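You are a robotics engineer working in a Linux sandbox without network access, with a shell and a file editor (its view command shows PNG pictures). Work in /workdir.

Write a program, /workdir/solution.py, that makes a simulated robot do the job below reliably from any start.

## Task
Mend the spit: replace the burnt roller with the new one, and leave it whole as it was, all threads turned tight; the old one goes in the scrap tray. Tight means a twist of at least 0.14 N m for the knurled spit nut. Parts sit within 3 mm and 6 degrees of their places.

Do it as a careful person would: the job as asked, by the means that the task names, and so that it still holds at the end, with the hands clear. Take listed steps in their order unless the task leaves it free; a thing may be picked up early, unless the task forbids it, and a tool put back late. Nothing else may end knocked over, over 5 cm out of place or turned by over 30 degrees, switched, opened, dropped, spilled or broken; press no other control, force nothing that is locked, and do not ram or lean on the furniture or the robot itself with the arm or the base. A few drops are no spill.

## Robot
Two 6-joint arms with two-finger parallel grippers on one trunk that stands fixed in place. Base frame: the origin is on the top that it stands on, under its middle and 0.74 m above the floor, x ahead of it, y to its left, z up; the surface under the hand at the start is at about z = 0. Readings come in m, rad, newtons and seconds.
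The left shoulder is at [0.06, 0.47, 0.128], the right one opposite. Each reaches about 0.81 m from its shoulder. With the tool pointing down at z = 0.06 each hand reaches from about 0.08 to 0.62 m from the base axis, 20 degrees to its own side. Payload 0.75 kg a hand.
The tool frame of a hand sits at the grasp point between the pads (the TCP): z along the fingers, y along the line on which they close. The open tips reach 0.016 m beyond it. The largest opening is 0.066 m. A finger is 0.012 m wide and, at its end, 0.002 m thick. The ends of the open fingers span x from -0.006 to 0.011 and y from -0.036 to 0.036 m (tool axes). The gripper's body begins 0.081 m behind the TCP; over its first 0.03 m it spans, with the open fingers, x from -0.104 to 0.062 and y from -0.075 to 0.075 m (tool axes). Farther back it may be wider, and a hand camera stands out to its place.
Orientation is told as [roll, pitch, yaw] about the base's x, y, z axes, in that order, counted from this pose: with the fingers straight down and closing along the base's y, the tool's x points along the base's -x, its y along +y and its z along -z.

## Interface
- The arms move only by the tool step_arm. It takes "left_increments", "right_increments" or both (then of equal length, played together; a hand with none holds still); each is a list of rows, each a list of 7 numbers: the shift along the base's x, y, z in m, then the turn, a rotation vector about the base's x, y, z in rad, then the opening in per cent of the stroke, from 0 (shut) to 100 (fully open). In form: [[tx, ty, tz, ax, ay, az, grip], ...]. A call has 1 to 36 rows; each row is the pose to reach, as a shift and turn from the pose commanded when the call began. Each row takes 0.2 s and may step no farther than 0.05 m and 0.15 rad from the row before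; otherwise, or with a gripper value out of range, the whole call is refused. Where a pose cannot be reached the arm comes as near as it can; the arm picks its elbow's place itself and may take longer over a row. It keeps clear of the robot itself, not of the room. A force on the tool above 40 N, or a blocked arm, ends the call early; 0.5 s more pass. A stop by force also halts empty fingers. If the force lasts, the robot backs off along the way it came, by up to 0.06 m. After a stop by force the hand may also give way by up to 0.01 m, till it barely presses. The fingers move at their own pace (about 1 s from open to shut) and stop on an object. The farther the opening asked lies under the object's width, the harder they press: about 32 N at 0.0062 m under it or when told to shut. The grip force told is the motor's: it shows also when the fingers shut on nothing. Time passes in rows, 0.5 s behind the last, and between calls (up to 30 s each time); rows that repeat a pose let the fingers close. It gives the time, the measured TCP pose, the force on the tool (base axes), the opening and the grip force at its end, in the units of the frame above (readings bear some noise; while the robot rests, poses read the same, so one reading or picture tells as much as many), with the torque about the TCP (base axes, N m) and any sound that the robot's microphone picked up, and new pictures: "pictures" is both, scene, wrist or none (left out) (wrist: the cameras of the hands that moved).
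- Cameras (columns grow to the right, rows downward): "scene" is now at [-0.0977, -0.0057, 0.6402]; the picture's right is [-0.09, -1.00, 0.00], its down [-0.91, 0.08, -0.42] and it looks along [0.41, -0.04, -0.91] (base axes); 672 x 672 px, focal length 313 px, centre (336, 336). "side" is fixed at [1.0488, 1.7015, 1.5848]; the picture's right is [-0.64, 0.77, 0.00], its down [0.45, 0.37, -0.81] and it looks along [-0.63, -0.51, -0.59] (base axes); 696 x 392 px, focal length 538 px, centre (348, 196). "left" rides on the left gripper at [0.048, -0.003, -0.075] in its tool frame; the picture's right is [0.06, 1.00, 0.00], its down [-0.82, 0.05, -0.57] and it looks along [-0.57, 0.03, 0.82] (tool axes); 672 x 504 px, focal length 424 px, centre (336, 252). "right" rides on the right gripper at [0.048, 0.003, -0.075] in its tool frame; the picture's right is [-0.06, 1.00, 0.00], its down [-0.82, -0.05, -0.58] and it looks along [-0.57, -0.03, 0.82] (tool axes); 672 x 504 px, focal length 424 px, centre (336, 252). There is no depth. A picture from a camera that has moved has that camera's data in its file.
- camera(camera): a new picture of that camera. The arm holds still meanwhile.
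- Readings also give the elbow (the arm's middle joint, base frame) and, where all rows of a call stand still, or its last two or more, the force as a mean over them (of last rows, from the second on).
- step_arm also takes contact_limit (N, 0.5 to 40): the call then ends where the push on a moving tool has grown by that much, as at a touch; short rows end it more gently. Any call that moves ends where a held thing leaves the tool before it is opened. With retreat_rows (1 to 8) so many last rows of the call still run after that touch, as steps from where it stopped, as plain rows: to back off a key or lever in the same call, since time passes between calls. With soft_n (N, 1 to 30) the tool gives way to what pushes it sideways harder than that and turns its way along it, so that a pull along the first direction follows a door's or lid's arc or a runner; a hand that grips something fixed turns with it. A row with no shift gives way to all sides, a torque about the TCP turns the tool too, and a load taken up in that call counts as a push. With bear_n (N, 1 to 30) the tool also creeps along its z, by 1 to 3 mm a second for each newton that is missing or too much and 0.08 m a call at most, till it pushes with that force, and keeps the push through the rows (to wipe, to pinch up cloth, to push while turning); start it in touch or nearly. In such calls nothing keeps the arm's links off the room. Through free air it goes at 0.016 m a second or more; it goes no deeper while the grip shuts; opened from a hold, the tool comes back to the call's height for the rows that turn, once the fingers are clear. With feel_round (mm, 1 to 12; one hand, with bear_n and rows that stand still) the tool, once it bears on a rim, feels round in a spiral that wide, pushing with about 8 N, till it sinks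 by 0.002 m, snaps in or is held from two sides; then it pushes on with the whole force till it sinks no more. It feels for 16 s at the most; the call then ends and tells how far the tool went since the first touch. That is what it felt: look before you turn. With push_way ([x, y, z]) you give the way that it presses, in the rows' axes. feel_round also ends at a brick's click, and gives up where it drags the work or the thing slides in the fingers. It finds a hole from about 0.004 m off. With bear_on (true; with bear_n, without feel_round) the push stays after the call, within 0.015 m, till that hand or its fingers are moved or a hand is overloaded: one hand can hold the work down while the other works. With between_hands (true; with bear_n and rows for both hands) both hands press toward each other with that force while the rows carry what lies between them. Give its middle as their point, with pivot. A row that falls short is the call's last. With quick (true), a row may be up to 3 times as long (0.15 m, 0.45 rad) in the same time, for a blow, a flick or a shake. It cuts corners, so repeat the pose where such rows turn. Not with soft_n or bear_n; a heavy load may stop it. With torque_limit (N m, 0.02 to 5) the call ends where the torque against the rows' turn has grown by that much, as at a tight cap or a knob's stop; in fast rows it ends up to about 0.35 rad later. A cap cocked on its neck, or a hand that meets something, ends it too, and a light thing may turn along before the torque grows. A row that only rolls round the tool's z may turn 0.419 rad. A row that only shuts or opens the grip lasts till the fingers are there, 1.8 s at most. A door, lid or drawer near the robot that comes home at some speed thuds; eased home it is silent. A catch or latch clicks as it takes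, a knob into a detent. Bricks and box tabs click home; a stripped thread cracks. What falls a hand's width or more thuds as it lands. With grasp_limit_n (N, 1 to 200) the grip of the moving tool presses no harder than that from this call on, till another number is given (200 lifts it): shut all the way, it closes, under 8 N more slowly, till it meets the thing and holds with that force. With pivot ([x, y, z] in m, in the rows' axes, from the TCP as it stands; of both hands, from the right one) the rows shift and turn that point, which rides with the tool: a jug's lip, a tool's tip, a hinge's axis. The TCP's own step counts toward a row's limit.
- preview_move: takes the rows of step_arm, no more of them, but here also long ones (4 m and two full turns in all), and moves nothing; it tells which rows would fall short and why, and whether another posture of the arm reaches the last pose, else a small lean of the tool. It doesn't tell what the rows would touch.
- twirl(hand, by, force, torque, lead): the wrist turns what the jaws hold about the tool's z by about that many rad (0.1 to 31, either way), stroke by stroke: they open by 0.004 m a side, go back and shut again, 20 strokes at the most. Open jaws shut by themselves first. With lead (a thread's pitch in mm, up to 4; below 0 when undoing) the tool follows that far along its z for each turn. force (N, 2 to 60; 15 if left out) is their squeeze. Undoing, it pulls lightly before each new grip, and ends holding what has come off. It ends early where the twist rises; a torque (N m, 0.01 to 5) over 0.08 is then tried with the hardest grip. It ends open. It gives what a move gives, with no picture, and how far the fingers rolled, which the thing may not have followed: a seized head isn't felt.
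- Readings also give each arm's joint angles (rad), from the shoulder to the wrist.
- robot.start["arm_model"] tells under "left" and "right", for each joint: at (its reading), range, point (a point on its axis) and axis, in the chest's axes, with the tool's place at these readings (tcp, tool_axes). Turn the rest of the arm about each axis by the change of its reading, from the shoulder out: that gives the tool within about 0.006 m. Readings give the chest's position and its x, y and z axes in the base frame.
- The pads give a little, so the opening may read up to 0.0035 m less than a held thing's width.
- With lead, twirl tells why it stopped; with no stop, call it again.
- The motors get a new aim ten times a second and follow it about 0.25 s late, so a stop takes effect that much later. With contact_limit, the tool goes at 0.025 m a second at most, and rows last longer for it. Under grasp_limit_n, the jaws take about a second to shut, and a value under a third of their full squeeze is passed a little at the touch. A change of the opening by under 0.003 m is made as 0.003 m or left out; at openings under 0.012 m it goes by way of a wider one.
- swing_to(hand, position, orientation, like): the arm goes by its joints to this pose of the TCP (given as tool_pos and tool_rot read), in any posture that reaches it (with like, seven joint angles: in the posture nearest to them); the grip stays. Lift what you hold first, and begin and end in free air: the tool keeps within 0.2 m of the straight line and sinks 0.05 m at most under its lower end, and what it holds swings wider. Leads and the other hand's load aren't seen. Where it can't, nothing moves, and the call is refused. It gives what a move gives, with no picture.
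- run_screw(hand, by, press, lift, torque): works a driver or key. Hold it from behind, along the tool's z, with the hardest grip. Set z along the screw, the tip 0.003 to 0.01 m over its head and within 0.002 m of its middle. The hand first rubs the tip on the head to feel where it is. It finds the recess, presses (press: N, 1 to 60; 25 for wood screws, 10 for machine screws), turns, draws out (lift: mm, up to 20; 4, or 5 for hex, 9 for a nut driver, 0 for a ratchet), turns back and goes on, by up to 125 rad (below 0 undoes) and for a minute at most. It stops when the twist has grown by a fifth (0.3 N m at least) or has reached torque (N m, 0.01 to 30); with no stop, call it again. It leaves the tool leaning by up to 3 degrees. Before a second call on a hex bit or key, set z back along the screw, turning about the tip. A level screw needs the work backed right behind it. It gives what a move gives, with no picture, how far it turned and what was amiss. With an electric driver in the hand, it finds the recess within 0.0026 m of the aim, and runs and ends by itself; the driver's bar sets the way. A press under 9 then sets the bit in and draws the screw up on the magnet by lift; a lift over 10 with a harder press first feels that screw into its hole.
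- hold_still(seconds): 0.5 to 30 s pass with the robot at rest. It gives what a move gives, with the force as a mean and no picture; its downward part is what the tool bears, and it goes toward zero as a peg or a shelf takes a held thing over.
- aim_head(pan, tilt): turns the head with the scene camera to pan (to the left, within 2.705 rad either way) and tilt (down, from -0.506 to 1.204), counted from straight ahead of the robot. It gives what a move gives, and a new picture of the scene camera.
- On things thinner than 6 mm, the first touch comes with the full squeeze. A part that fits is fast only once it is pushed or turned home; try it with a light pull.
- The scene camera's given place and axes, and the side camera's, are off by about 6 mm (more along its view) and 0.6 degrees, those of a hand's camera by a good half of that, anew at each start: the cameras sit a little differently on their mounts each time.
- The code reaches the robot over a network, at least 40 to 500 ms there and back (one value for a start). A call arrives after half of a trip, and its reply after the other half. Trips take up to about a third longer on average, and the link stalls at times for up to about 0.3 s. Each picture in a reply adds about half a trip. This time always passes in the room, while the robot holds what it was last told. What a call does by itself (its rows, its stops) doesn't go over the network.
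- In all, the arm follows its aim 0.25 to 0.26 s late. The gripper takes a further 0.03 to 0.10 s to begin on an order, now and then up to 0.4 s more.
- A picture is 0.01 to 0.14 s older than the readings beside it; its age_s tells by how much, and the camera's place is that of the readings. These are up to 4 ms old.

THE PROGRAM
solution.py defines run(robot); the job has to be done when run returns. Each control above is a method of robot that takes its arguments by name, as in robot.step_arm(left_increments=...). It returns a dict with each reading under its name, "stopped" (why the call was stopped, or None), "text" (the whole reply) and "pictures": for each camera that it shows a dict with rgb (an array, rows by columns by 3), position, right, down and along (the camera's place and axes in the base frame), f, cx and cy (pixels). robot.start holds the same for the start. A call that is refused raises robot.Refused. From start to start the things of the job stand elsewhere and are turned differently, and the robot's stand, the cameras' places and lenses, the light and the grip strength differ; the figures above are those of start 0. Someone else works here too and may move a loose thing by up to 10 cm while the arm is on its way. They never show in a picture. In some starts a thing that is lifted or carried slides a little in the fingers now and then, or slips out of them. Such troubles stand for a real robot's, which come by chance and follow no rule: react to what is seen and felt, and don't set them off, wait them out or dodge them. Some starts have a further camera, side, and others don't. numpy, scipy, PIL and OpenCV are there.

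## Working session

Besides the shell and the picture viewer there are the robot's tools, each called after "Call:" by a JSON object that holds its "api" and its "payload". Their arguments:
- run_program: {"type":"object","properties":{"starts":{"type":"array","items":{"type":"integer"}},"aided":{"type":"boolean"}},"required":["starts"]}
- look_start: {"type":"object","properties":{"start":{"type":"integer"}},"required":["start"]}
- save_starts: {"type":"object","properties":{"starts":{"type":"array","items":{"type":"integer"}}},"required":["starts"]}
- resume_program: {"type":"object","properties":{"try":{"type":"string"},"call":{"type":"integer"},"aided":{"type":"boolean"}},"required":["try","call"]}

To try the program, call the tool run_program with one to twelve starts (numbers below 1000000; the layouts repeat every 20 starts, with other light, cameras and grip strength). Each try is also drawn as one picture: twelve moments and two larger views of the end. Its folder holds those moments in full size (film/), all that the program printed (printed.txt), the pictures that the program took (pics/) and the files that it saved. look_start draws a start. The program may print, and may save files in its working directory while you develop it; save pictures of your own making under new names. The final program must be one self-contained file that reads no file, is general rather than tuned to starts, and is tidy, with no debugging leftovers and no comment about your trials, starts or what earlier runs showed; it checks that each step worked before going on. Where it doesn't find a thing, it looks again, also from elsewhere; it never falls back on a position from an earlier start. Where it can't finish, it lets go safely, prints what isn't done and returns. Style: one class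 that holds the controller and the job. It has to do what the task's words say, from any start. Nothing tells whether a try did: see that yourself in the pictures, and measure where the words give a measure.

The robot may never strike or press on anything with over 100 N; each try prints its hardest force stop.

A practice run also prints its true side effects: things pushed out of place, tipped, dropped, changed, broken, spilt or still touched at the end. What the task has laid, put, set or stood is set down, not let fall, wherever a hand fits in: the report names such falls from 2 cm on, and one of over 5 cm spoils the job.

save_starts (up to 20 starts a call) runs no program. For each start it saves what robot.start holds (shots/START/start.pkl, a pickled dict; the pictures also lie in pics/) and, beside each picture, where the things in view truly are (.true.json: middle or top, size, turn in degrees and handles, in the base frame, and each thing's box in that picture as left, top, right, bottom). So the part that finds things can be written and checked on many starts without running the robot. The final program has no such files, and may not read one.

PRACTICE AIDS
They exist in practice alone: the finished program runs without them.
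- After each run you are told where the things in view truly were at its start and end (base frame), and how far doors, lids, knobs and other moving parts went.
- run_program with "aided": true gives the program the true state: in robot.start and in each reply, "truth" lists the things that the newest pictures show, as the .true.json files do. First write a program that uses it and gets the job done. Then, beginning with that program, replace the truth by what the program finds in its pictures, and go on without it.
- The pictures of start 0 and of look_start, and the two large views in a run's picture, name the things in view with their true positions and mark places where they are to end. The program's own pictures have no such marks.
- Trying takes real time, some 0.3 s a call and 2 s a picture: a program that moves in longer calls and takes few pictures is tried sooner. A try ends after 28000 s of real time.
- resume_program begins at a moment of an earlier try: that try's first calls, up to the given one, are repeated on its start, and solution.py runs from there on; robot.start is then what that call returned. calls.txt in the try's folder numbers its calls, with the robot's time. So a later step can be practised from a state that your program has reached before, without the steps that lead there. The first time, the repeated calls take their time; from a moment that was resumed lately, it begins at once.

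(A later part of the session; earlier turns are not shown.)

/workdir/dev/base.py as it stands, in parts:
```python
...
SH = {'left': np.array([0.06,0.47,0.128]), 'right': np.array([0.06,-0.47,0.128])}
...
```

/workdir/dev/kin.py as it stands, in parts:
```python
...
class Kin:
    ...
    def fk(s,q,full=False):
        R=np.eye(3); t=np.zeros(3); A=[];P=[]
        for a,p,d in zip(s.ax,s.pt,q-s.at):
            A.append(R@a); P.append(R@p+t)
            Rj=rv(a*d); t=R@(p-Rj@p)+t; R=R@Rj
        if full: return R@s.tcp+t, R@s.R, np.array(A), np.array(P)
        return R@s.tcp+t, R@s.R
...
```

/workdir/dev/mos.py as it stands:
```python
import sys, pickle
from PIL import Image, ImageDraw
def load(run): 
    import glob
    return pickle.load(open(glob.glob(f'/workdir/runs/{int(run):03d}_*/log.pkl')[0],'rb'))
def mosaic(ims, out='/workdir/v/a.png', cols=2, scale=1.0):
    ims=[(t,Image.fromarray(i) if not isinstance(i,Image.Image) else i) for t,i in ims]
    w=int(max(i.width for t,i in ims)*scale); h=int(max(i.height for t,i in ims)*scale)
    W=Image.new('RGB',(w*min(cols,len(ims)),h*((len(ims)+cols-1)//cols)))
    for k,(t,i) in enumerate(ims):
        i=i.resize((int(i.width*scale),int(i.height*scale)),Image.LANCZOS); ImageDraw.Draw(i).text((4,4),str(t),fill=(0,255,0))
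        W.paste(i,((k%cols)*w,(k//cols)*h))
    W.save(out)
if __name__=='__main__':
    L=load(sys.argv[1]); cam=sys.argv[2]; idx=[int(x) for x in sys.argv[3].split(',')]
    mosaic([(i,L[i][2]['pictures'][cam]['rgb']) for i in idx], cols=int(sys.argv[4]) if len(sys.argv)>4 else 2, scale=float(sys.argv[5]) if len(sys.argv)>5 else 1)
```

View /workdir/start0/pics/000_scene.png

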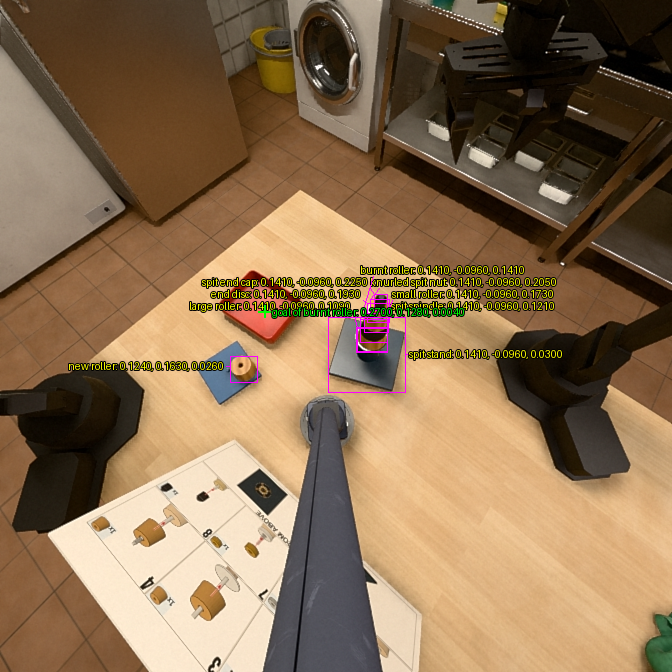

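View /workdir/start0/pics/000_side.png

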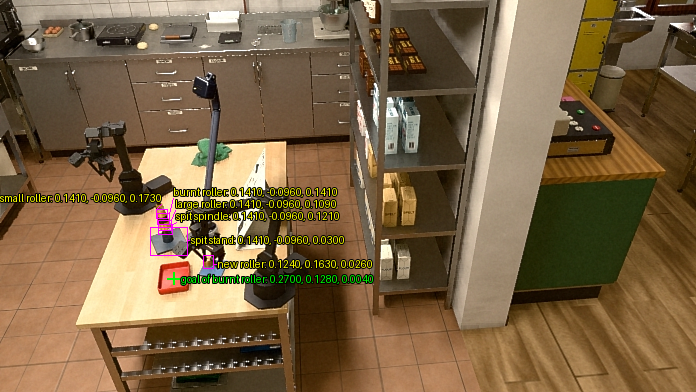

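```bash
cd /workdir; cat dev/ov.py; python -c "
import sys; sys.path.insert(0,'dev')
from mos import *
import pickle
ims=[]
for i in range(20):
    s=pickle.load(open(f'shots/{i}/start.pkl','rb'))
    p=s['pictures']['scene']; ims.append((i,p['rgb']))
    print(i,p['rgb'].shape,p['position'],round(p['f']),list(s['pictures']), s['left_tool_pos'], s['right_tool_pos'], s['pictures']['left']['rgb'].shape, round(s['pictures']['left']['f']))
mosaic(ims,cols=5,scale=.55)
"
```

```text
import numpy as np, cv2, sys
sys.path.insert(0,'/workdir/dev')
from mos import *
from base import *
def cam(p):
    R=np.array([p['right'],p['down'],p['along']]).T
    U,S,V=np.linalg.svd(R); return np.array(p['position']),U@V
def proj(p,X,c=None):
    t,R=c or cam(p); Y=(X-t)@R
    return np.stack([p['cx']+p['f']*Y[:,0]/Y[:,2],p['cy']+p['f']*Y[:,1]/Y[:,2]],1)
if __name__=='__main__':
    L=load(5); sp=np.array([0.253,0.089,0]); yaw=np.radians(5)
    ims=[]
    a=np.linspace(0,2*np.pi,80)
    for i in (2,4,6,25):
        p=L[i][2]['pictures']['left']; im=p['rgb'].copy()
        for r,z in ((.03,.093),(.023,.125),(.0195,.157),(.017,.197),(.014,.212),(.003,.236)):
            uv=proj(p,sp+np.stack([r*np.cos(a),r*np.sin(a),z+0*a],1)); cv2.polylines(im,[(uv*16).astype(np.int32)],True,(0,255,0),1,cv2.LINE_AA,4)
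        b=yaw+np.pi/4+np.arange(4)*np.pi/2
        uv=proj(p,sp+np.stack([.096*np.cos(b),.096*np.sin(b),.012+0*b],1)); cv2.polylines(im,[(uv*16).astype(np.int32)],True,(0,255,0),1,cv2.LINE_AA,4)
        ims.append((i,im))
    mosaic(ims)
0 (672, 672, 3) [-0.0977 -0.0057  0.6402] 313 ['scene', 'right', 'left', 'side'] [0.3004, 0.4698, 0.326] [0.2677, -0.2316, 0.3708] (504, 672, 3) 424
1 (672, 672, 3) [-0.1028  0.0097  0.6367] 280 ['scene', 'right', 'left', 'side'] [0.3084, 0.2837, 0.3436] [0.3003, -0.47, 0.3263] (504, 672, 3) 424
2 (672, 672, 3) [ 1.3404 -1.1798  0.9222] 470 ['scene', 'right', 'left', 'side'] [0.3004, 0.4699, 0.3403] [0.3165, -0.3752, 0.3434] (504, 672, 3) 424
3 (672, 672, 3) [-0.1031  0.0214  0.6297] 293 ['scene', 'right', 'left', 'side'] [0.2949, 0.1972, 0.3429] [0.3004, -0.4702, 0.3267] (504, 672, 3) 424
4 (672, 672, 3) [-0.1022  0.0056  0.6367] 300 ['scene', 'right', 'left', 'side'] [0.2969, 0.1935, 0.343] [0.2744, -0.0959, 0.3412] (504, 672, 3) 424
5 (672, 672, 3) [1.033  1.1315 0.5577] 373 ['scene', 'right', 'left', 'side'] [0.2925, 0.2001, 0.3432] [0.3009, -0.4699, 0.3264] (504, 672, 3) 424
6 (672, 672, 3) [1.4839 0.4626 0.8319] 868 ['scene', 'right', 'left', 'side'] [0.2936, 0.4351, 0.3441] [0.3009, -0.4701, 0.3263] (504, 672, 3) 424
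7 (672, 672, 3) [-0.0962  0.0253  0.6455] 297 ['scene', 'right', 'left', 'side'] [0.2805, 0.3105, 0.3709] [0.3003, -0.47, 0.3261] (504, 672, 3) 424
8 (672, 672, 3) [-0.1024 -0.0281  0.6415] 323 ['scene', 'right', 'left', 'side'] [0.3011, 0.4703, 0.3428] [0.2862, -0.2091, 0.3435] (504, 672, 3) 424
9 (672, 672, 3) [1.7361 0.3198 0.733 ] 923 ['scene', 'right', 'left', 'side'] [0.2548, 0.1391, 0.3424] [0.2674, -0.1118, 0.3422] (504, 672, 3) 424
10 (672, 672, 3) [1.3838 0.3134 0.6441] 816 ['scene', 'right', 'left', 'side'] [0.3001, 0.4702, 0.3264] [0.2856, -0.3061, 0.3753] (504, 672, 3) 424
11 (672, 672, 3) [-1.1216 -0.6476  1.3829] 923 ['scene', 'right', 'left', 'side'] [0.3, 0.1891, 0.3426] [0.3003, -0.4701, 0.3264] (504, 672, 3) 424
12 (672, 672, 3) [-0.0877  0.01    0.65  ] 268 ['scene', 'right', 'left', 'side'] [0.3009, 0.4697, 0.3635] [0.2928, -0.2002, 0.367] (504, 672, 3) 424
13 (672, 672, 3) [-0.7332 -1.4906  0.5803] 923 ['scene', 'right', 'left', 'side'] [0.2797, 0.2187, 0.343] [0.3004, -0.4699, 0.3267] (504, 672, 3) 424
14 (672, 672, 3) [1.0286 1.7425 0.6202] 468 ['scene', 'right', 'left', 'side'] [0.3006, 0.4703, 0.3403] [0.2945, -0.3986, 0.344] (504, 672, 3) 424
15 (672, 672, 3) [-0.1057  0.0389  0.6438] 283 ['scene', 'right', 'left', 'side'] [0.2807, 0.3109, 0.3442] [0.3008, -0.4695, 0.3261] (504, 672, 3) 424
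16 (672, 672, 3) [1.2131 0.5183 0.6027] 874 ['scene', 'right', 'left', 'side'] [0.2782, 0.3128, 0.3655] [0.3004, -0.4699, 0.3264] (504, 672, 3) 424
17 (672, 672, 3) [-0.0944  0.0124  0.6438] 337 ['scene', 'right', 'left', 'side'] [0.3005, 0.4706, 0.3405] [0.2735, -0.2255, 0.3435] (504, 672, 3) 424
18 (672, 672, 3) [0.7364 1.5249 0.6397] 368 ['scene', 'right', 'left', 'side'] [0.3004, 0.4701, 0.341] [0.3023, -0.3825, 0.3444] (504, 672, 3) 424
19 (672, 672, 3) [-0.0932  0.0108  0.6447] 309 ['scene', 'right', 'left', 'side'] [0.3036, 0.1827, 0.3433] [0.3005, -0.4699, 0.3263] (504, 672, 3) 424
```

View /workdir/v/a.png

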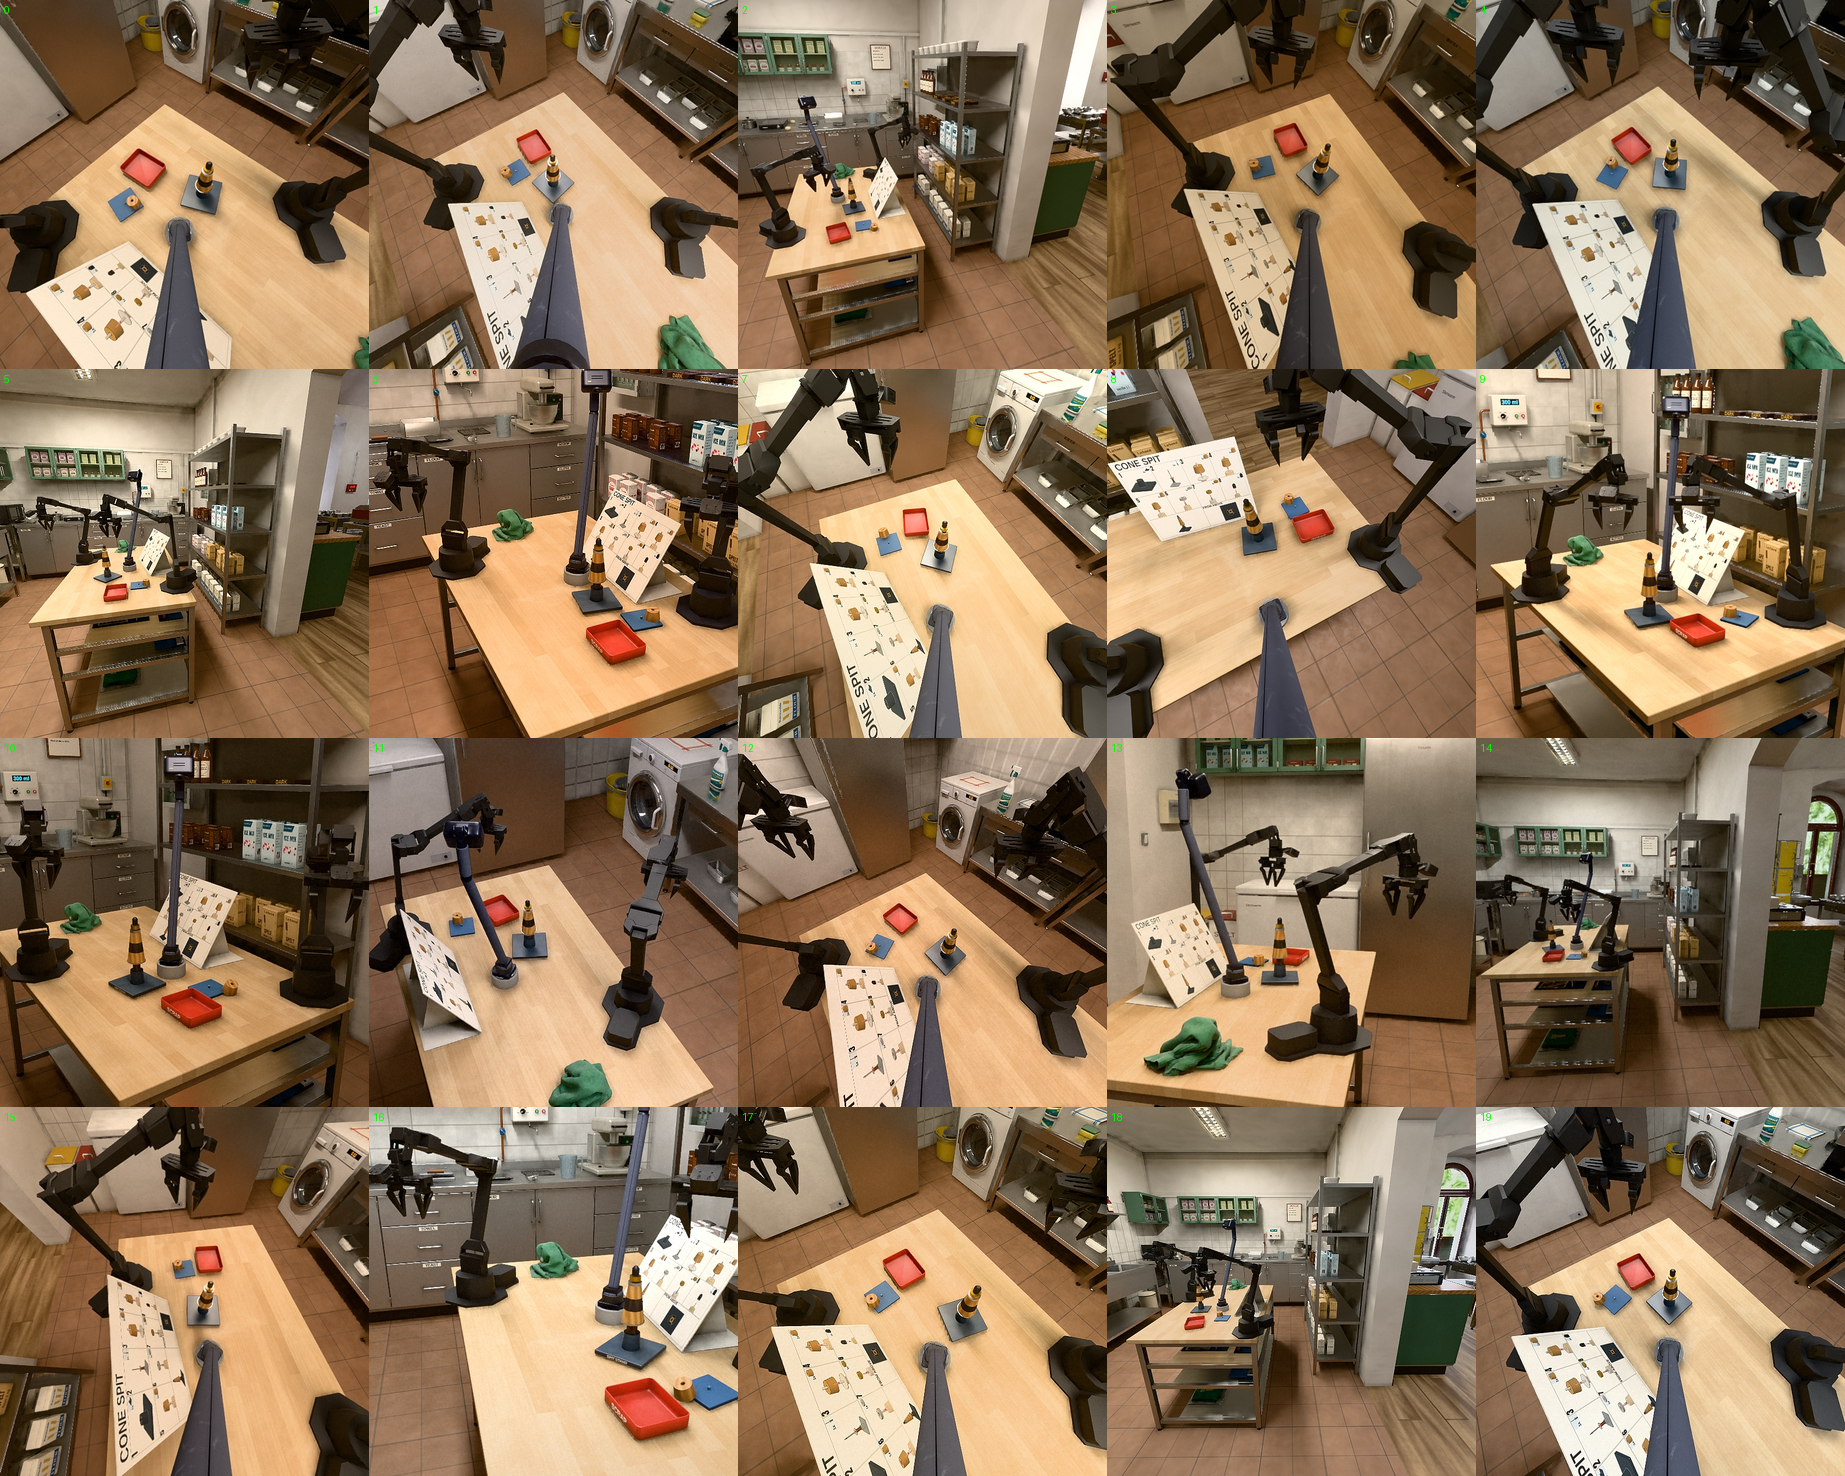

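```bash
cd /workdir; cat > dev/t9.py <<'E'
import sys; sys.path.insert(0,'/workdir/dev')
from base import *; from kin import *
st=pickle.load(open('shots/7/start.pkl','rb')); K=Kin(st['arm_model']['right'],np.array(st['chest position']))
for run in ('7','27','47'):
    D=pickle.load(open(f'runs/017_start{run}/lags.pkl','rb'))
    A=[];b=[]
    for q,way,lag in D:
        p,R,ax,P=K.fk(q,True); J=np.r_[np.cross(ax,p-P).T,0.2*ax.T]
        u=np.r_[(p-SH['right'])[:2],0]; r=np.linalg.norm(u); u/=r; v=np.cross([0,0,1],u)
        F=np.zeros((6,6)); F[:3,:3]=F[3:,3:]=np.array([u,v,[0,0,1]])
        J=F@J
        w=P[4]-P[1]; e=P[2]-P[1]; rw=w@u; rf=(P[4]-P[2])@u
        X=[J[:,i]*way[i] for i in range(6)]+[J[:,i] for i in range(6)]+[J[:,1]*rw,J[:,2]*rf,J[:,1]*way[1]*(rw-.4),J[:,2]*way[2]*(rf-.25)]+[np.r_[w@u,0,w[2],0,0,0]/np.linalg.norm(w)]+[np.linalg.solve(J.T,np.eye(6)[2])*.01]
        A.append(np.array(X).T); b.append(J@lag)
    A=np.concatenate(A); b=np.concatenate(b)
    for cols in (list(range(12)),list(range(14)),list(range(16)),list(range(17)),list(range(12))+[16],list(range(12))+[12,14,16],list(range(18))):
        x=np.linalg.lstsq(A[:,cols],b,rcond=None)[0]; res=(b-A[:,cols]@x).reshape(-1,6)
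        print(run,(x*1e3).round(1),'rms mm',(res.std(0)*1e3).round(2))
E
python dev/t9.py; cat dev/e5.py dev/e6.py; tail -30 runs/007_start7/printed.txt | cut -c1-260
```

```text
7 [  3.   16.3  11.1   3.6   5.5   2.7  -1.8 -10.8  -6.8   1.4   1.8  -1. ] rms mm [1.   0.5  2.97 0.47 1.27 0.46]
7 [  3.   16.3  11.1   3.6   5.5   2.7  -1.8  19.4 -18.1   1.4   4.   -1.  -66.5  27.5] rms mm [1.05 0.5  1.81 0.47 0.77 0.46]
7 [  3.   16.    9.9   3.6   5.5   2.7  -1.8  19.4 -18.1   1.4   4.   -1.  -66.5  27.5  10.5  42.8] rms mm [1.01 0.5  1.76 0.47 0.71 0.46]
7 [  3.   16.    9.9   3.6   5.5   2.7  -1.8  14.7 -17.3   1.4   0.2  -1.  -65.   54.5  10.5  42.8   1.7] rms mm [0.94 0.5  1.75 0.47 0.71 0.46]
7 [  3.   16.3  11.1   3.6   5.5   2.7  -1.8 -18.3   9.1   1.4  -5.3  -1.    3.4] rms mm [1.26 0.5  2.8  0.47 1.27 0.46]
7 [  3.   16.   11.1   3.6   5.5   2.7  -1.8  15.6  -5.3   1.4   1.8  -1.  -63.   10.5   1.1] rms mm [0.99 0.5  1.8  0.47 0.69 0.46]
7 [  3.   16.    9.9   3.6   5.5   2.7  -1.8  17.4 -19.3   1.4   1.   -1.  -64.6  35.2  10.5  42.8  -1.2 -14.9] rms mm [0.94 0.5  1.73 0.47 0.66 0.46]
27 [  3.3  16.3  11.5   2.9   5.3   3.3  -1.6 -10.8  -8.    0.9   2.5  -0.3] rms mm [0.82 0.43 3.03 0.35 1.24 0.52]
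27 [  3.3  16.3  11.5   2.9   5.3   3.3  -1.6  20.7 -20.6   0.9   4.8  -0.3 -69.4  32. ] rms mm [0.95 0.43 1.69 0.35 0.8  0.52]
27 [  3.3  16.   10.9   2.9   5.3   3.3  -1.6  20.7 -20.6   0.9   4.8  -0.3 -69.4  32.   13.9  21.4] rms mm [0.95 0.43 1.58 0.35 0.78 0.52]
27 [  3.3  16.   10.9   2.9   5.3   3.3  -1.6  15.4 -19.8   0.9   0.6  -0.3 -67.7  62.2  13.9  21.4   1.9] rms mm [0.83 0.43 1.59 0.35 0.77 0.52]
27 [  3.3  16.3  11.5   2.9   5.3   3.3  -1.6 -18.8   8.9   0.9  -4.9  -0.3   3.6] rms mm [1.11 0.43 2.86 0.35 1.24 0.52]
27 [  3.3  16.   11.5   2.9   5.3   3.3  -1.6  16.4  -6.1   0.9   2.4  -0.3 -65.3  13.9   1.2] rms mm [0.86 0.43 1.63 0.35 0.76 0.52]
27 [  3.3  16.   10.9   2.9   5.3   3.3  -1.6  18.8 -22.2   0.9   1.6  -0.3 -67.1  38.1  13.9  21.4  -1.7 -18.5] rms mm [0.82 0.43 1.55 0.35 0.7  0.52]
47 [  2.6  15.9  11.4   3.6   5.2   1.6  -1.3 -11.9  -6.1   0.9   1.9  -1.1] rms mm [1.24 1.16 3.54 0.43 1.25 0.48]
47 [  2.6  15.9  11.4   3.6   5.2   1.6  -1.3  23.  -28.5   0.9   4.2  -1.1 -77.6  66.8] rms mm [1.16 1.16 2.2  0.43 0.89 0.48]
47 [  2.6  15.7   9.7   3.6   5.1   1.6  -1.3  23.  -28.5   0.9   4.2  -1.1 -77.6  66.8   8.3  57.7] rms mm [1.12 1.16 2.13 0.43 0.9  0.48]
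47 [  2.6  15.7   9.7   3.6   5.1   1.6  -1.3  19.8 -28.    0.9   1.6  -1.1 -76.5  85.2   8.3  57.7   1.1] rms mm [1.11 1.16 2.13 0.43 0.88 0.48]
47 [  2.6  15.9  11.4   3.6   5.2   1.6  -1.3 -18.4   7.5   0.9  -4.1  -1.1   2.9] rms mm [1.56 1.16 3.4  0.43 1.25 0.48]
47 [  2.6  15.7  11.4   3.6   5.2   1.6  -1.3  21.1  -9.3   0.9   4.1  -1.1 -73.3   8.3   0.2] rms mm [1.19 1.16 2.22 0.43 0.86 0.48]
47 [  2.6  15.7   9.7   3.6   5.1   1.6  -1.3  23.9 -31.    0.9   2.8  -1.1 -75.8  55.4   8.3  57.7  -3.3 -22.9] rms mm [1.1  1.16 2.1  0.43 0.74 0.48]
def run(robot):
    d=start7(robot); sp=d.sp; R=down(d.az)
    try:
        d.tmv(sp-0.1*d.u+0.05*d.v+.3*Z,R); d.st('look')
        for g in (100,70,45,25,0,60):
            d.rel(grip=g,pictures='wrist'); d.st(f'grip {g}')
        d.tmv(sp+.28*Z,R); d.settle(sp+.275*Z,R); 
        d.tmv(sp+.245*Z,R,step=.01); d.settle(sp+.232*Z,R); d.pic(); d.st('at cap')
        d.rel(grip=0,grasp_limit_n=20,hold=5,pictures='wrist'); d.st('gripped'); d.tr('cap','spindle','stand')
        for i in range(8):
            d.rel([0,0,.004],n=2,pictures='wrist'); d.st('pull'); d.tr('cap','spindle','stand')
        d.rel([0,0,.02],n=2,pictures='wrist'); d.st('up'); d.tr('cap','spindle','stand')
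        d.tmv(sp-0.05*d.u+.28*Z,R,pictures='wrist'); d.st('back')
    finally:
        d.save()
def run(robot):
    d=start7(robot); sp=d.sp; R=down(d.az); d.grip['left']=0
    try:
        park=np.array([0.36,0.10,0])
        d.tmv(park+.28*Z,R); d.tmv(park+.06*Z,R); d.st('over park')
        d.rel([0,0,-.06],n=15,contact_limit=5,pictures='wrist'); d.st('touch'); d.tr('cap')
        d.rel(grip=50,hold=2); d.rel([0,0,.05],n=3,pictures='wrist'); d.st('let go'); d.tr('cap')
        d.tmv(park+.28*Z,R); d.tmv(sp-.03*d.u+.28*Z,R,pictures='wrist'); d.tmv(sp+.28*Z,R,pictures='wrist'); d.tr('spindle')
        # joint-space staircase
        K=d.K; q0=d.q(); qc=q0.copy()
        def jstep(seq):
            nonlocal qc
            p0,R0_=K.fk(qc); rows=[]
            for q in seq:
                p,Rq=K.fk(q); rows.append([float(x) for x in (*(p-p0),*log(Rq@R0_.T),d.grip['left'])])
            qc=seq[-1].copy(); d.call('step_arm',left_increments=rows)
            print('J',((qc-q0)*1e3).round().astype(int),((d.q()-q0)*1e3).round(1))
        s=np.array([1,-1,-1,1,1,1])*.004
        for k in [1]*8+[-1]*14+[1]*10: jstep([qc+k*s])
        for t in (2,2,5): d.call('hold_still',seconds=t); print('H',((d.q()-q0)*1e3).round(1))
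        amp=np.array([6,20,20,12,12,8])*1e-3
        for off in (0,2,4,4,2,0,-2,1):
            tgt=q0+off*s/4*2
            jstep([tgt+amp*a for a in (1,1,-.8,-.8,.6,.6,-.45,-.45,.3,.3,-.15,-.15,0,0)])
    finally:
        d.save()
J [ 8 -8 -8  8  8  8] [  9.4   3.2 -19.5  16.2   4.9  11.3]
J [ 4 -4 -4  4  4  4] [  6.9   4.5 -21.1   9.    8.    6.7]
J [0 0 0 0 0 0] [  1.5   2.6 -16.8   7.1   1.3   2.3]
J [-4  4  4 -4 -4 -4] [ -0.9   7.1 -17.2  -0.    0.9  -3. ]
J [-8  8  8 -8 -8 -8] [-6.8  6.7 -4.1  0.3 -9.1 -7.1]
J [-12  12  12 -12 -12 -12] [ -8.9  12.7  -2.9  -6.9 -10.5  -8.9]
J [-16  16  16 -16 -16 -16] [-12.2  15.7   1.5 -11.9 -15.3 -13. ]
J [-20  20  20 -20 -20 -20] [-17.7  21.4   3.3 -14.  -16.2 -18. ]
J [-24  24  24 -24 -24 -24] [-20.5  29.2   2.9 -21.3 -17.1 -22.5]
J [-20  20  20 -20 -20 -20] [-20.8  28.8   4.2 -21.2 -18.  -22.7]
J [-16  16  16 -16 -16 -16] [-20.1  28.6   4.5 -12.  -17.8 -19.7]
J [-12  12  12 -12 -12 -12] [-14.4  30.    2.9 -12.1 -10.9 -12.6]
J [-8  8  8 -8 -8 -8] [ -9.6  28.2   4.8 -10.   -9.7  -9.4]
J [-4  4  4 -4 -4 -4] [-8.5 29.1 -5.4 -0.9 -0.3 -6.8]
J [0 0 0 0 0 0] [-3.2 28.3 -5.3  0.2 -1.1 -1. ]
J [ 4 -4 -4  4  4  4] [ -0.2  29.6 -10.3   7.4   5.7   1.3]
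J [ 8 -8 -8  8  8  8] [  6.1  28.5 -16.7   9.4  12.7   7.7]
J [ 12 -12 -12  12  12  12] [ 10.   28.3 -19.6   9.4  13.   11.6]
J [ 16 -16 -16  16  16  16] [ 11.5  24.9 -24.4  19.7  17.3  17.7]
H [ 13.   24.4 -27.8  19.6  18.2  17.1]
H [ 13.2  23.6 -29.7  19.5  19.   17.3]
H [ 13.4  21.  -32.   19.4  20.   17.4]
J [0 0 0 0 0 0] [ -0.6  24.  -15.9   2.1   0.9  -1.1]
J [ 4 -4 -4  4  4  4] [  2.5  20.2 -12.4   7.3   2.2   1.2]
J [ 8 -8 -8  8  8  8] [  6.7  17.5 -19.7  13.3  10.7   8.5]
J [ 8 -8 -8  8  8  8] [  8.   14.6 -23.2   9.1  10.9   4.6]
J [ 4 -4 -4  4  4  4] [  4.8  17.5 -20.    5.1   7.8   3.6]
J [0 0 0 0 0 0] [ -1.9  21.1 -18.3   2.    5.8  -4.8]
J [-4  4  4 -4 -4 -4] [ -4.9  24.6 -11.8  -0.8  -5.1  -4.7]
J [ 2 -2 -2  2  2  2] [  1.6  25.5 -18.3   4.1   6.9   1.2]
```

```bash
cd /workdir; ls runs/016_start7; tail -40 runs/016_start7/printed.txt | cut -c1-250; cat dev/e11.py; head -c 3000 runs/012_start1/printed.txt
```

```text
calls.txt
film
film.png
log.pkl
pics
printed.txt
solution.py
[54] t=380.4 tighten p=[258.8  90.3 213.3] z=[-1.8 -0.4] F=[-1.7, 2.3, 0.2] T=[-0.08, -0.09, 0.05] w=0.0313 gf=32.9 None
         knurled spit nut [0.255, 0.097, 0.205] yaw 126.0 tilt 2 [0.197, 0.212]
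         spit spindle [0.255, 0.095, 0.121] yaw 8.0 tilt 2 [0.015, 0.227]
         spit stand [0.255, 0.093, 0.03] yaw 8.0 tilt 0 [0.0, 0.06]
-0.06371681019058124
[56] t=386.2 tighten p=[257.9  89.4 215.1] z=[-2.7 -0.7] F=[-3.1, 2.1, -8.6] T=[-0.13, -0.33, 0.15] w=0.0286 gf=33.7 None
         knurled spit nut [0.256, 0.098, 0.205] yaw 126.0 tilt 2 [0.197, 0.213]
         spit spindle [0.256, 0.096, 0.121] yaw 8.0 tilt 2 [0.015, 0.228]
         spit stand [0.255, 0.093, 0.03] yaw 8.0 tilt 0 [0.0, 0.06]
-0.5685216275505643
[58] t=391.9 tighten p=[257.8  89.5 215.9] z=[-3.7 -0.9] F=[-2.7, -3.9, 0.2] T=[0.26, -0.08, 0.5] w=0.0262 gf=33.5 None
         knurled spit nut [0.257, 0.095, 0.205] yaw 117.0 tilt 1 [0.198, 0.212]
         spit spindle [0.256, 0.094, 0.121] yaw 5.0 tilt 1 [0.016, 0.227]
         spit stand [0.255, 0.093, 0.03] yaw 8.0 tilt 0 [0.0, 0.06]
-1.0562568302770647
     part cap [359.7 102.4   0.3] axis [-0. -0.] in tool [-5.9  0.2 69.8] 0.92
      err  [0.1 0.2 0.5]
[68] t=403.3 grip p=[361.5 100.   21.3] z=[-0.1 -0.3] F=[-1.5, 1.4, -0.2] T=[0.1, 0.02, 0.01] w=0.0168 gf=33.3 None
     part cap [257.4  95.7 249.7] axis [-0.6 -0.7] in tool [ 3.7  0.1 19.8] 0.66
     see  [255.9  90.1 226.7] axis [ 0.1 -0. ] in tool [-0.7 -4.  42.7] 0.89
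      err  [-2.7 -0.3 -1. ]
      err  [1.6 0.5 1.2]
      err  [-0.5 -1.  -0.4]
      err  [ 0.2 -0.  -1.8]
         spit spindle [0.255, 0.093, 0.121] yaw 7.0 tilt 0 [0.016, 0.226]
         spit end cap [0.256, 0.093, 0.24] yaw 1.0 tilt 1 [0.229, 0.252]
[76] t=412.2 push p=[259.2  88.3 244.2] z=[-0.1  0.4] F=[6.6, -12.2, 5.7] T=[0.13, 0.14, -0.01] w=0.0168 gf=33.4 None
         spit end cap [0.257, 0.094, 0.235] yaw 1.0 tilt 1 [0.223, 0.247]
[77] t=413.3 push p=[259.7  88.3 239.2] z=[-0.   0.3] F=[6.2, -12.4, 5.4] T=[0.16, 0.15, -0.01] w=0.0168 gf=32.7 None
         spit end cap [0.257, 0.094, 0.23] yaw 1.0 tilt 1 [0.218, 0.241]
[78] t=414.3 push p=[259.5  88.1 235.5] z=[0.2 0.2] F=[5.3, -11.9, 6.4] T=[0.18, 0.14, 0.02] w=0.0168 gf=33.3 None
         spit end cap [0.257, 0.094, 0.226] yaw 1.0 tilt 1 [0.214, 0.238]
[79] t=415.3 push p=[259.3  89.  235.2] z=[ 0.5 -0.5] F=[6.1, -12.4, 9.8] T=[0.17, 0.13, 0.0] w=0.0168 gf=32.7 None
         spit end cap [0.257, 0.094, 0.226] yaw 1.0 tilt 1 [0.214, 0.237]
[80] t=416.3 push p=[258.5  90.  235.3] z=[ 0.8 -1. ] F=[4.7, -10.5, 13.0] T=[0.16, 0.13, -0.02] w=0.0168 gf=33.1 None
         spit end cap [0.257, 0.095, 0.226] yaw 1.0 tilt 1 [0.214, 0.237]
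[81] t=417.3 push p=[258.3  90.  234.4] z=[ 0.9 -1.5] F=[4.1, -10.7, 14.6] T=[0.27, 0.26, 0.02] w=0.0168 gf=32.9 None heard: snap
         spit end cap [0.256, 0.095, 0.225] yaw 1.0 tilt 1 [0.213, 0.237]
[82] t=418.3 push p=[258.1  90.3 234.4] z=[ 1.2 -2.3] F=[3.0, -8.4, 19.1] T=[0.24, 0.27, -0.02] w=0.0168 gf=32.8 None
         spit end cap [0.256, 0.095, 0.225] yaw 1.0 tilt 2 [0.213, 0.237]
def run(robot):
    d=start7(robot); d.grip['left']=62
    try:
        d.pic(); c=see_spit(d,5,.2145)
        d.line(c+.04*Z,down(d.az)); d.err(c+.04*Z); d.roll(-2.9); R=down(d.az-2.9); t=c+R@[-.003,0,0]
        d.line(t+.02*Z,R); d.err(t+.02*Z); d.line(t,R,step=.007); d.err(t); d.exact(t,R)
        d.squeeze(0,grasp_limit_n=200); d.st('grip'); d.roll(-2.2,step=.1); d.st('broke'); d.tr('nut','spindle')
        for i in range(14):
            d.roll(2.9,grasp_limit_n=15); d.st('turned'); d.tr('nut','spindle')
            T=d.truth(); 
            d.squeeze(58); d.roll(-2.9,quick=True,step=.44 if i else .42); t=t+.00115*Z; d.err(t,'back'); d.exact(t,R,tol=.0015,n=2)
            d.squeeze(0,pictures='wrist' if i%2==0 else 'none'); d.st('grip')
    finally:
        d.save()
2.0 [  3.1  11.3 -11.3  -9.2  -5.1  -2.7] [ -2.5   8.4 -21.3  -0.9   7.2   4.8]
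3.1 [ 8.5 11.9 -0.4 -5.9 -4.5  4. ] [ 1.9  8.2 -0.3  5.3  0.5  1.1]
4.5 [  3.4 -35.6   9.8 -21.1  -4.2   0.1] [ -3.7 -28.5  -9.1   0.4   2.1   2. ]
6.0 [10.2  7.6  0.4 -6.6 -3.2  8.6] [ 4.8  3.3  7.4  1.3 -6.3  4.7]
7.5 [  4.5 -21.1 -17.5 -21.5   5.6   1.7] [ -4.9 -29.7 -11.6  -0.1   6.5  -1.5]
8.7 [  7.9  14.2 -10.5  -4.8   6.9   5.8] [ 0.2  7.6 -3.   3.1 -1.5  1.2]
10.0 [  3.5 -27.6   7.  -16.4  -5.    0.7] [ -2.3 -33.5  13.6  -3.7  -6.7  -2.1]
11.2 [  7.2   9.6 -11.4  -7.7   1.4   6.7] [  3.7   7.7 -19.7   5.3  10.1   2. ]
12.5 [  4.3 -34.9  19.3 -18.5 -18.    3.6] [ -2.2 -20.9 -11.9  -2.7   8.5   0.3]
small
13.3 [  6.  -32.8  16.6 -18.6 -15.4   3.2] [ -0.8 -18.7 -15.4  -2.1  12.    1.5]
14.4 [  8.1 -27.9   8.3 -12.6  -7.9   7.6] [  1.7 -13.5 -20.6   1.8  16.    6. ]
15.2 [  7.  -24.3   3.1  -9.1  -2.7   4.5] [  3.1 -10.  -19.    3.1   9.3   5.6]
16.1 [ 10.3 -19.6  -0.8  -7.9  -0.7   7.2] [  1.4  -5.6 -20.7   5.8  10.2   2. ]
16.9 [ 11.7 -13.8  -7.1  -7.9   4.6   9.6] [  0.5  -2.7 -21.2   6.8  12.3   0.6]
17.9 [ 10.3 -10.6  -8.   -8.2   0.8   5.7] [  1.2   3.  -25.3   1.2  13.2   0.4]
18.7 [ 13.2  -7.4  -4.2 -12.5  -4.6   8.9] [  1.7   5.3 -18.7   4.3   9.3   4. ]
19.6 [10.  -2.9 -7.9 -8.1  0.7 10.8] [  3.4   8.2 -20.    3.1  11.3   2.6]
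20.4 [ 10.2   1.9 -13.7  -9.    5.2   7.9] [  2.9   8.6 -17.7   5.2   9.3   2. ]
21.3 [ 4.9  5.2 -5.6 -4.5 -4.4  1.2] [ 0.8  5.2 -9.7  6.7  3.6  3.7]
22.3 [ 6.   8.9 -8.3 -4.9  0.6  5.1] [  3.    4.6 -10.7   3.4   4.9   2.2]
23.2 [ 9.3  0.4  4.9 -8.9 -7.3  6.5] [ -1.5   4.7 -13.2   8.8   8.2   0.3]
24.0 [ 7.2  4.7  0.5 -6.1 -3.3  6.2] [ -2.7   4.  -10.3   6.5   5.8  -1.3]
24.9 [ 7.6  0.5  2.6 -7.  -6.4  3.4] [  1.8   4.5 -11.5   5.1   5.5   2.8]
```

```bash
cd /workdir; cat dev/t2.py; python -c "
import sys; sys.path.insert(0,'dev')
from mos import *
L=load(13)
print([ (i,l[0]) for i,l in enumerate(L) if l[2].get('pictures')][:30])
L=load(6)
idx=[i for i,l in enumerate(L) if 'left' in (l[2].get('pictures') or {})]
print(idx)
mosaic([(i,L[i][2]['pictures']['left']['rgb']) for i in idx[1:7]],cols=3,scale=1)
"
```

```text
import sys; sys.path.insert(0,'/workdir/dev')
from t1 import *
from scipy.optimize import least_squares
L=load(5); sp=np.array([0.253,0.089,0]); Q0=rv([0,0,np.radians(5)])
idx=list(range(1,29)); V={}; F={}
E=rv(np.radians([2.1,-4.2,-1.2]))
for i in idx:
    v=View(L[i][2]['pictures']['left']); fingermask(v); V[i]=v; S=spit(g)
    o,Q,sc=search(v,S,v.pos+E@(sp-v.pos),E@Q0,50)
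    o,Q,info=refine(v,S,o,Q,widths=(12,10,8,6,4,3,2,2),pivot=np.array([0,0,.2])); F[i]=(o,Q)
keys=['plate','boss','fr','r0','r1','r2','r3','dr','nz','nt','nr','cr','cz','ct','tr','half']
for rnd in range(8):
    Hs=np.zeros((len(keys),)*2); bs=np.zeros(len(keys))
    for i in idx:
        v=V[i]; o,Q=F[i]; S=spit(g)
        o,Q,info=refine(v,S,o,Q,widths=(5,3,2.5),pivot=np.array([0,0,.2]),sp=1,sr=1); F[i]=(o,Q)
        P,n,w,res=info['P'],info['nrm'],info['w'],info['res']
        X=P@Q.T+o; Y=(X-v.pos)@v.R
        J=(v.f/Y[:,2:]*np.concatenate([n,-(n*Y[:,:2]).sum(1,keepdims=True)/Y[:,2:]],1))@v.R.T
        A=np.concatenate([J,np.cross(X-o,J)],1)
        eye=(v.pos-o)@Q
        from scipy.spatial import cKDTree
        import vis; hid=vis.hidden; vis.hidden=lambda P,*a: np.zeros(len(P),bool)
        Pa,Ta,Ga=outline(S,eye,v.f); j=cKDTree(Pa).query(P)[1]
        B=[]
        for k in keys:
            g2=dict(g); g2[k]+=1e-7; Pb,_,_=outline(spit(g2),eye,v.f)
            B.append((((Pb[j]-Pa[j])/1e-7)@Q.T*J).sum(1) if len(Pb)==len(Pa) else 0*res)
        vis.hidden=hid
        B=np.array(B).T; AW=A*w[:,None]; K=np.linalg.solve(A.T@AW+1e-3*np.eye(6),AW.T@B); B=B-A@K
        Hs+=B.T@(B*w[:,None]); bs+=B.T@(w*res)
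    dx=np.linalg.solve(Hs+np.eye(len(keys))*1e6,bs)
    for k,x in zip(keys,dx): g[k]+=x
print({k:round(x*1e3,2) for k,x in g.items()})
ims=[]
for i in idx:
    v=V[i]; o,Q=F[i]; S=spit(g); o,Q,info=refine(v,S,o,Q,widths=(3,2,2),pivot=np.array([0,0,.2]),sp=1,sr=1); F[i]=(o,Q)
    cp=sp+Q0@Q.T@(v.pos-o); cR=Q0@Q.T@v.R
    r=L[i][2]; p=np.array(r['left_tool_pos'])
    tp=cp+cR@v.R.T@(p-v.pos)
    print(i,'cam',((cp-v.pos)*1e3).round(1),'tcp',((tp-p)*1e3).round(1),'rot',np.degrees(log(cR@v.R.T)).round(2),round(info['frac'],2),r['left_joint angles'])
    if i in (2,19,24,25): ims.append((i,draw(v,S,o,Q)[:,380:1080]))
mosaic(ims,cols=4,scale=0.7); pickle.dump(F,open('/workdir/dev/f5.pkl','wb'))
[(1, 'camera'), (20, 'step_arm'), (32, 'step_arm'), (46, 'step_arm'), (62, 'step_arm'), (77, 'step_arm'), (93, 'step_arm'), (107, 'step_arm')]
[0, 2, 3, 4, 5, 6, 7, 26, 27, 28, 29, 30, 31, 32, 33, 34, 35, 36, 37]
```

View /workdir/v/a.png

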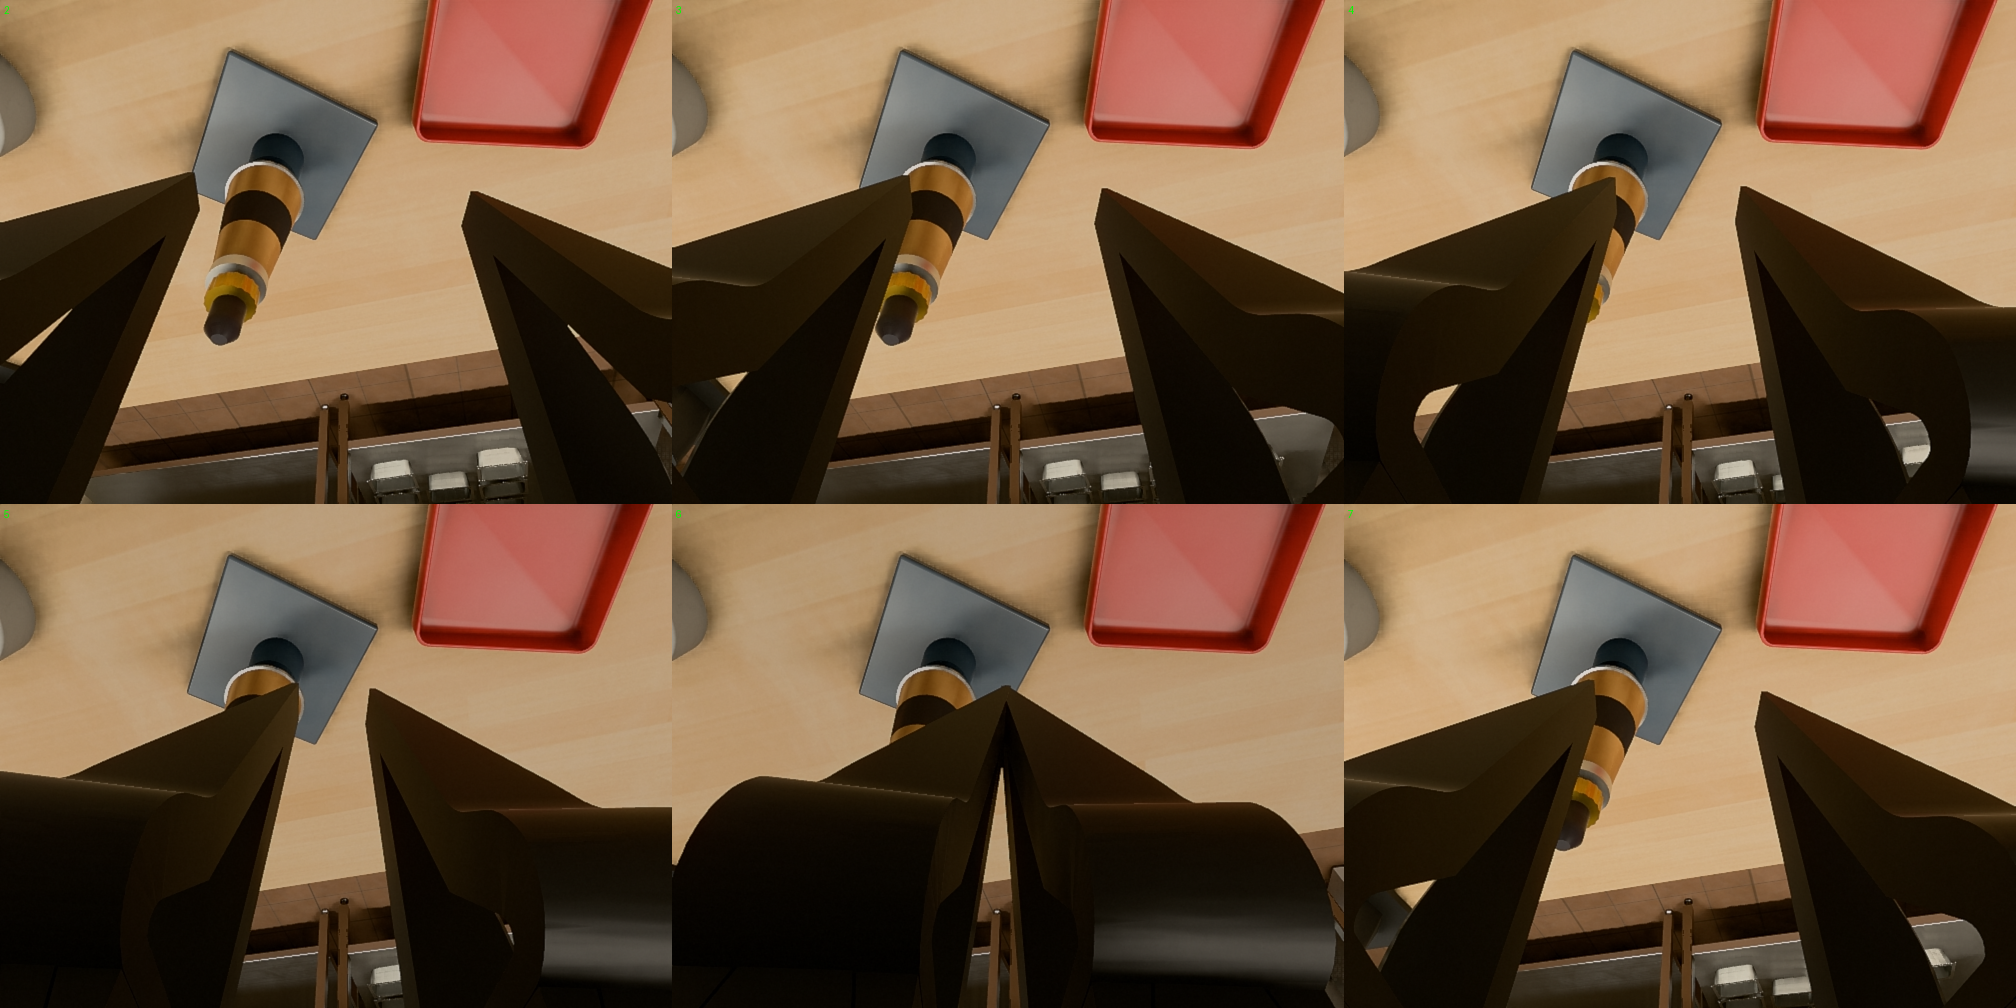

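```bash
cd /workdir; df -h . | tail -1; du -sh runs; ls runs/016_start7/pics | head -8; head -5 runs/016_start7/calls.txt | cut -c1-200; cat dev/e7.py; python - <<'E'
import sys; sys.path.insert(0,'dev')
from mos import *
import collections,re
C=collections.Counter()
for run in (6,7,8,9,10,11,13,14,15,16):
    try: L=load(run)
    except Exception as e: print(run,e); continue
    for n,k,r in L:
        for l in r['text'].split('\n'):
            if not l.startswith(('time_s','left_','right_','chest','head ')): C[re.sub(r'[-\d.]+','#',l)[:260]+' | stopped='+re.sub(r'[-\d.]+','#',str(r.get('stopped')))[:80]]+=1
for l,c in C.most_common(40): print(c,l)
L=load(16); print({k:v for k,v in L[5][2].items() if k not in('pictures','text','truth')})
print([ (i,list(l[2]['pictures'])) for i,l in enumerate(L) if l[2].get('pictures')][:6])
E
```

```text
/dev/vda        252G  1.9G   80G   3% /
361M	runs
243_left.json
243_left.png
245_left.json
245_left.png
253_left.json
253_left.png
260_left.json
260_left.png
1 2.7 s step_arm
2 3.5 s step_arm
3 4.7 s step_arm
4 5.7 s step_arm
5 6.7 s step_arm
def run(robot):
    d=start7(robot); sp=d.sp+[-.0005,.0015,0]; R=down(d.az); d.grip['left']=65
    try:
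        d.tmv(sp+.275*Z,R); d.tmv(sp+.25*Z,R,step=.01); d.tmv(sp+.235*Z,R,step=.01); d.st(); d.tmv(sp+.2175*Z,R,step=.005,pictures='wrist'); d.st('at nut')
        d.rel(grip=0,grasp_limit_n=20,hold=3,pictures='wrist'); d.st('gripped'); d.tr('nut','spindle','stand')
        for i in range(4):
            d.rel(dw=[0,0,.3],n=3,pictures='wrist'); d.st('turn'); d.tr('nut','spindle','stand')
        r=d.call('twirl',hand='left',by=-6.0,force=25,lead=-1.5); d.st('twirl'); d.pic(); d.tr('nut','spindle','stand')
    finally:
        d.save()
414 left joints allow a turn about the tool's z of: [#, #] | stopped=None
10 taken | stopped=None
7 left joints allow a turn about the tool's z of: [#, #] | stopped=stopped in row # (left hand): the force on the tool changed by as much as was as
7 stopped in row # (left hand): the force on the tool changed by as much as was asked; the commanded pose now lies on the row's line, as far along as the tool got | stopped=stopped in row # (left hand): the force on the tool changed by as much as was as
5 left joints allow a turn about the tool's z of: [#, #] | stopped=stopped in row # (left hand): the held thing left the tool; the commanded pose i
5 stopped in row # (left hand): the held thing left the tool; the commanded pose is now the measured one | stopped=stopped in row # (left hand): the held thing left the tool; the commanded pose i
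2 heard: pop | stopped=None
2 fingers rolled: # | stopped=the jaws are shut, and hold nothing
2 strokes: # | stopped=the jaws are shut, and hold nothing
2 stopped: the jaws are shut, and hold nothing | stopped=the jaws are shut, and hold nothing
1 fingers rolled: # | stopped=None
1 strokes: # | stopped=None
1 stopped: the force on the tool changed by as much as was asked; the commanded pose is now the measured one | stopped=the force on the tool changed by as much as was asked; the commanded pose is now
1 fingers rolled: # | stopped=the force on the tool changed by as much as was asked; the commanded pose is now
1 strokes: # | stopped=the force on the tool changed by as much as was asked; the commanded pose is now
1 left joints allow a turn about the tool's z of: [#, #] | stopped=stopped in row # (left hand): the torque grew by the amount asked; the commanded
1 stopped in row # (left hand): the torque grew by the amount asked; the commanded pose is now the measured one | stopped=stopped in row # (left hand): the torque grew by the amount asked; the commanded
1 heard: snap | stopped=None
{'stopped': None, 'time_s': 290.7, 'left_tool_pos': [0.2618, 0.0927, 0.2052], 'left_tool_rot': [-0.068, -0.044, 1.771], 'left_force': [1.1, -0.8, 0.6], 'left_ft_torque': [0.11, -0.04, 0.0], 'left_gripper_width': 0.0331, 'left_grasp_force': 12.7, 'left_joint angles': [1.115, 0.251, 0.0, 1.316, -0.077, 1.597, 2.883], 'left_elbow': [0.118, 0.3511, 0.4039], 'right_tool_pos': [0.3, -0.4704, 0.3259], 'right_tool_rot': [0.002, 0.01, 0.003], 'right_force': [1.1, -0.3, -0.8], 'right_ft_torque': [-0.01, -0.03, 0.01], 'right_gripper_width': 0.066, 'right_grasp_force': 0.1, 'right_joint angles': [-0.003, -0.335, 0.0, 1.585, 0.002, 1.904, -0.007], 'right_elbow': [0.0181, -0.47, 0.431], "left joints allow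 a turn about the tool's z of": [5.934, -0.175], 'chest position': [0.0, 0.0, 0.128], 'chest axes': [[1.0, 0.0, 0.0], [0.0, 1.0, 0.0], [0.0, 0.0, 1.0]], 'head pan, tilt': [0.377, 1.061]}
[(0, ['left']), (2, ['left']), (9, ['left']), (15, ['left']), (21, ['left']), (27, ['left'])]
```

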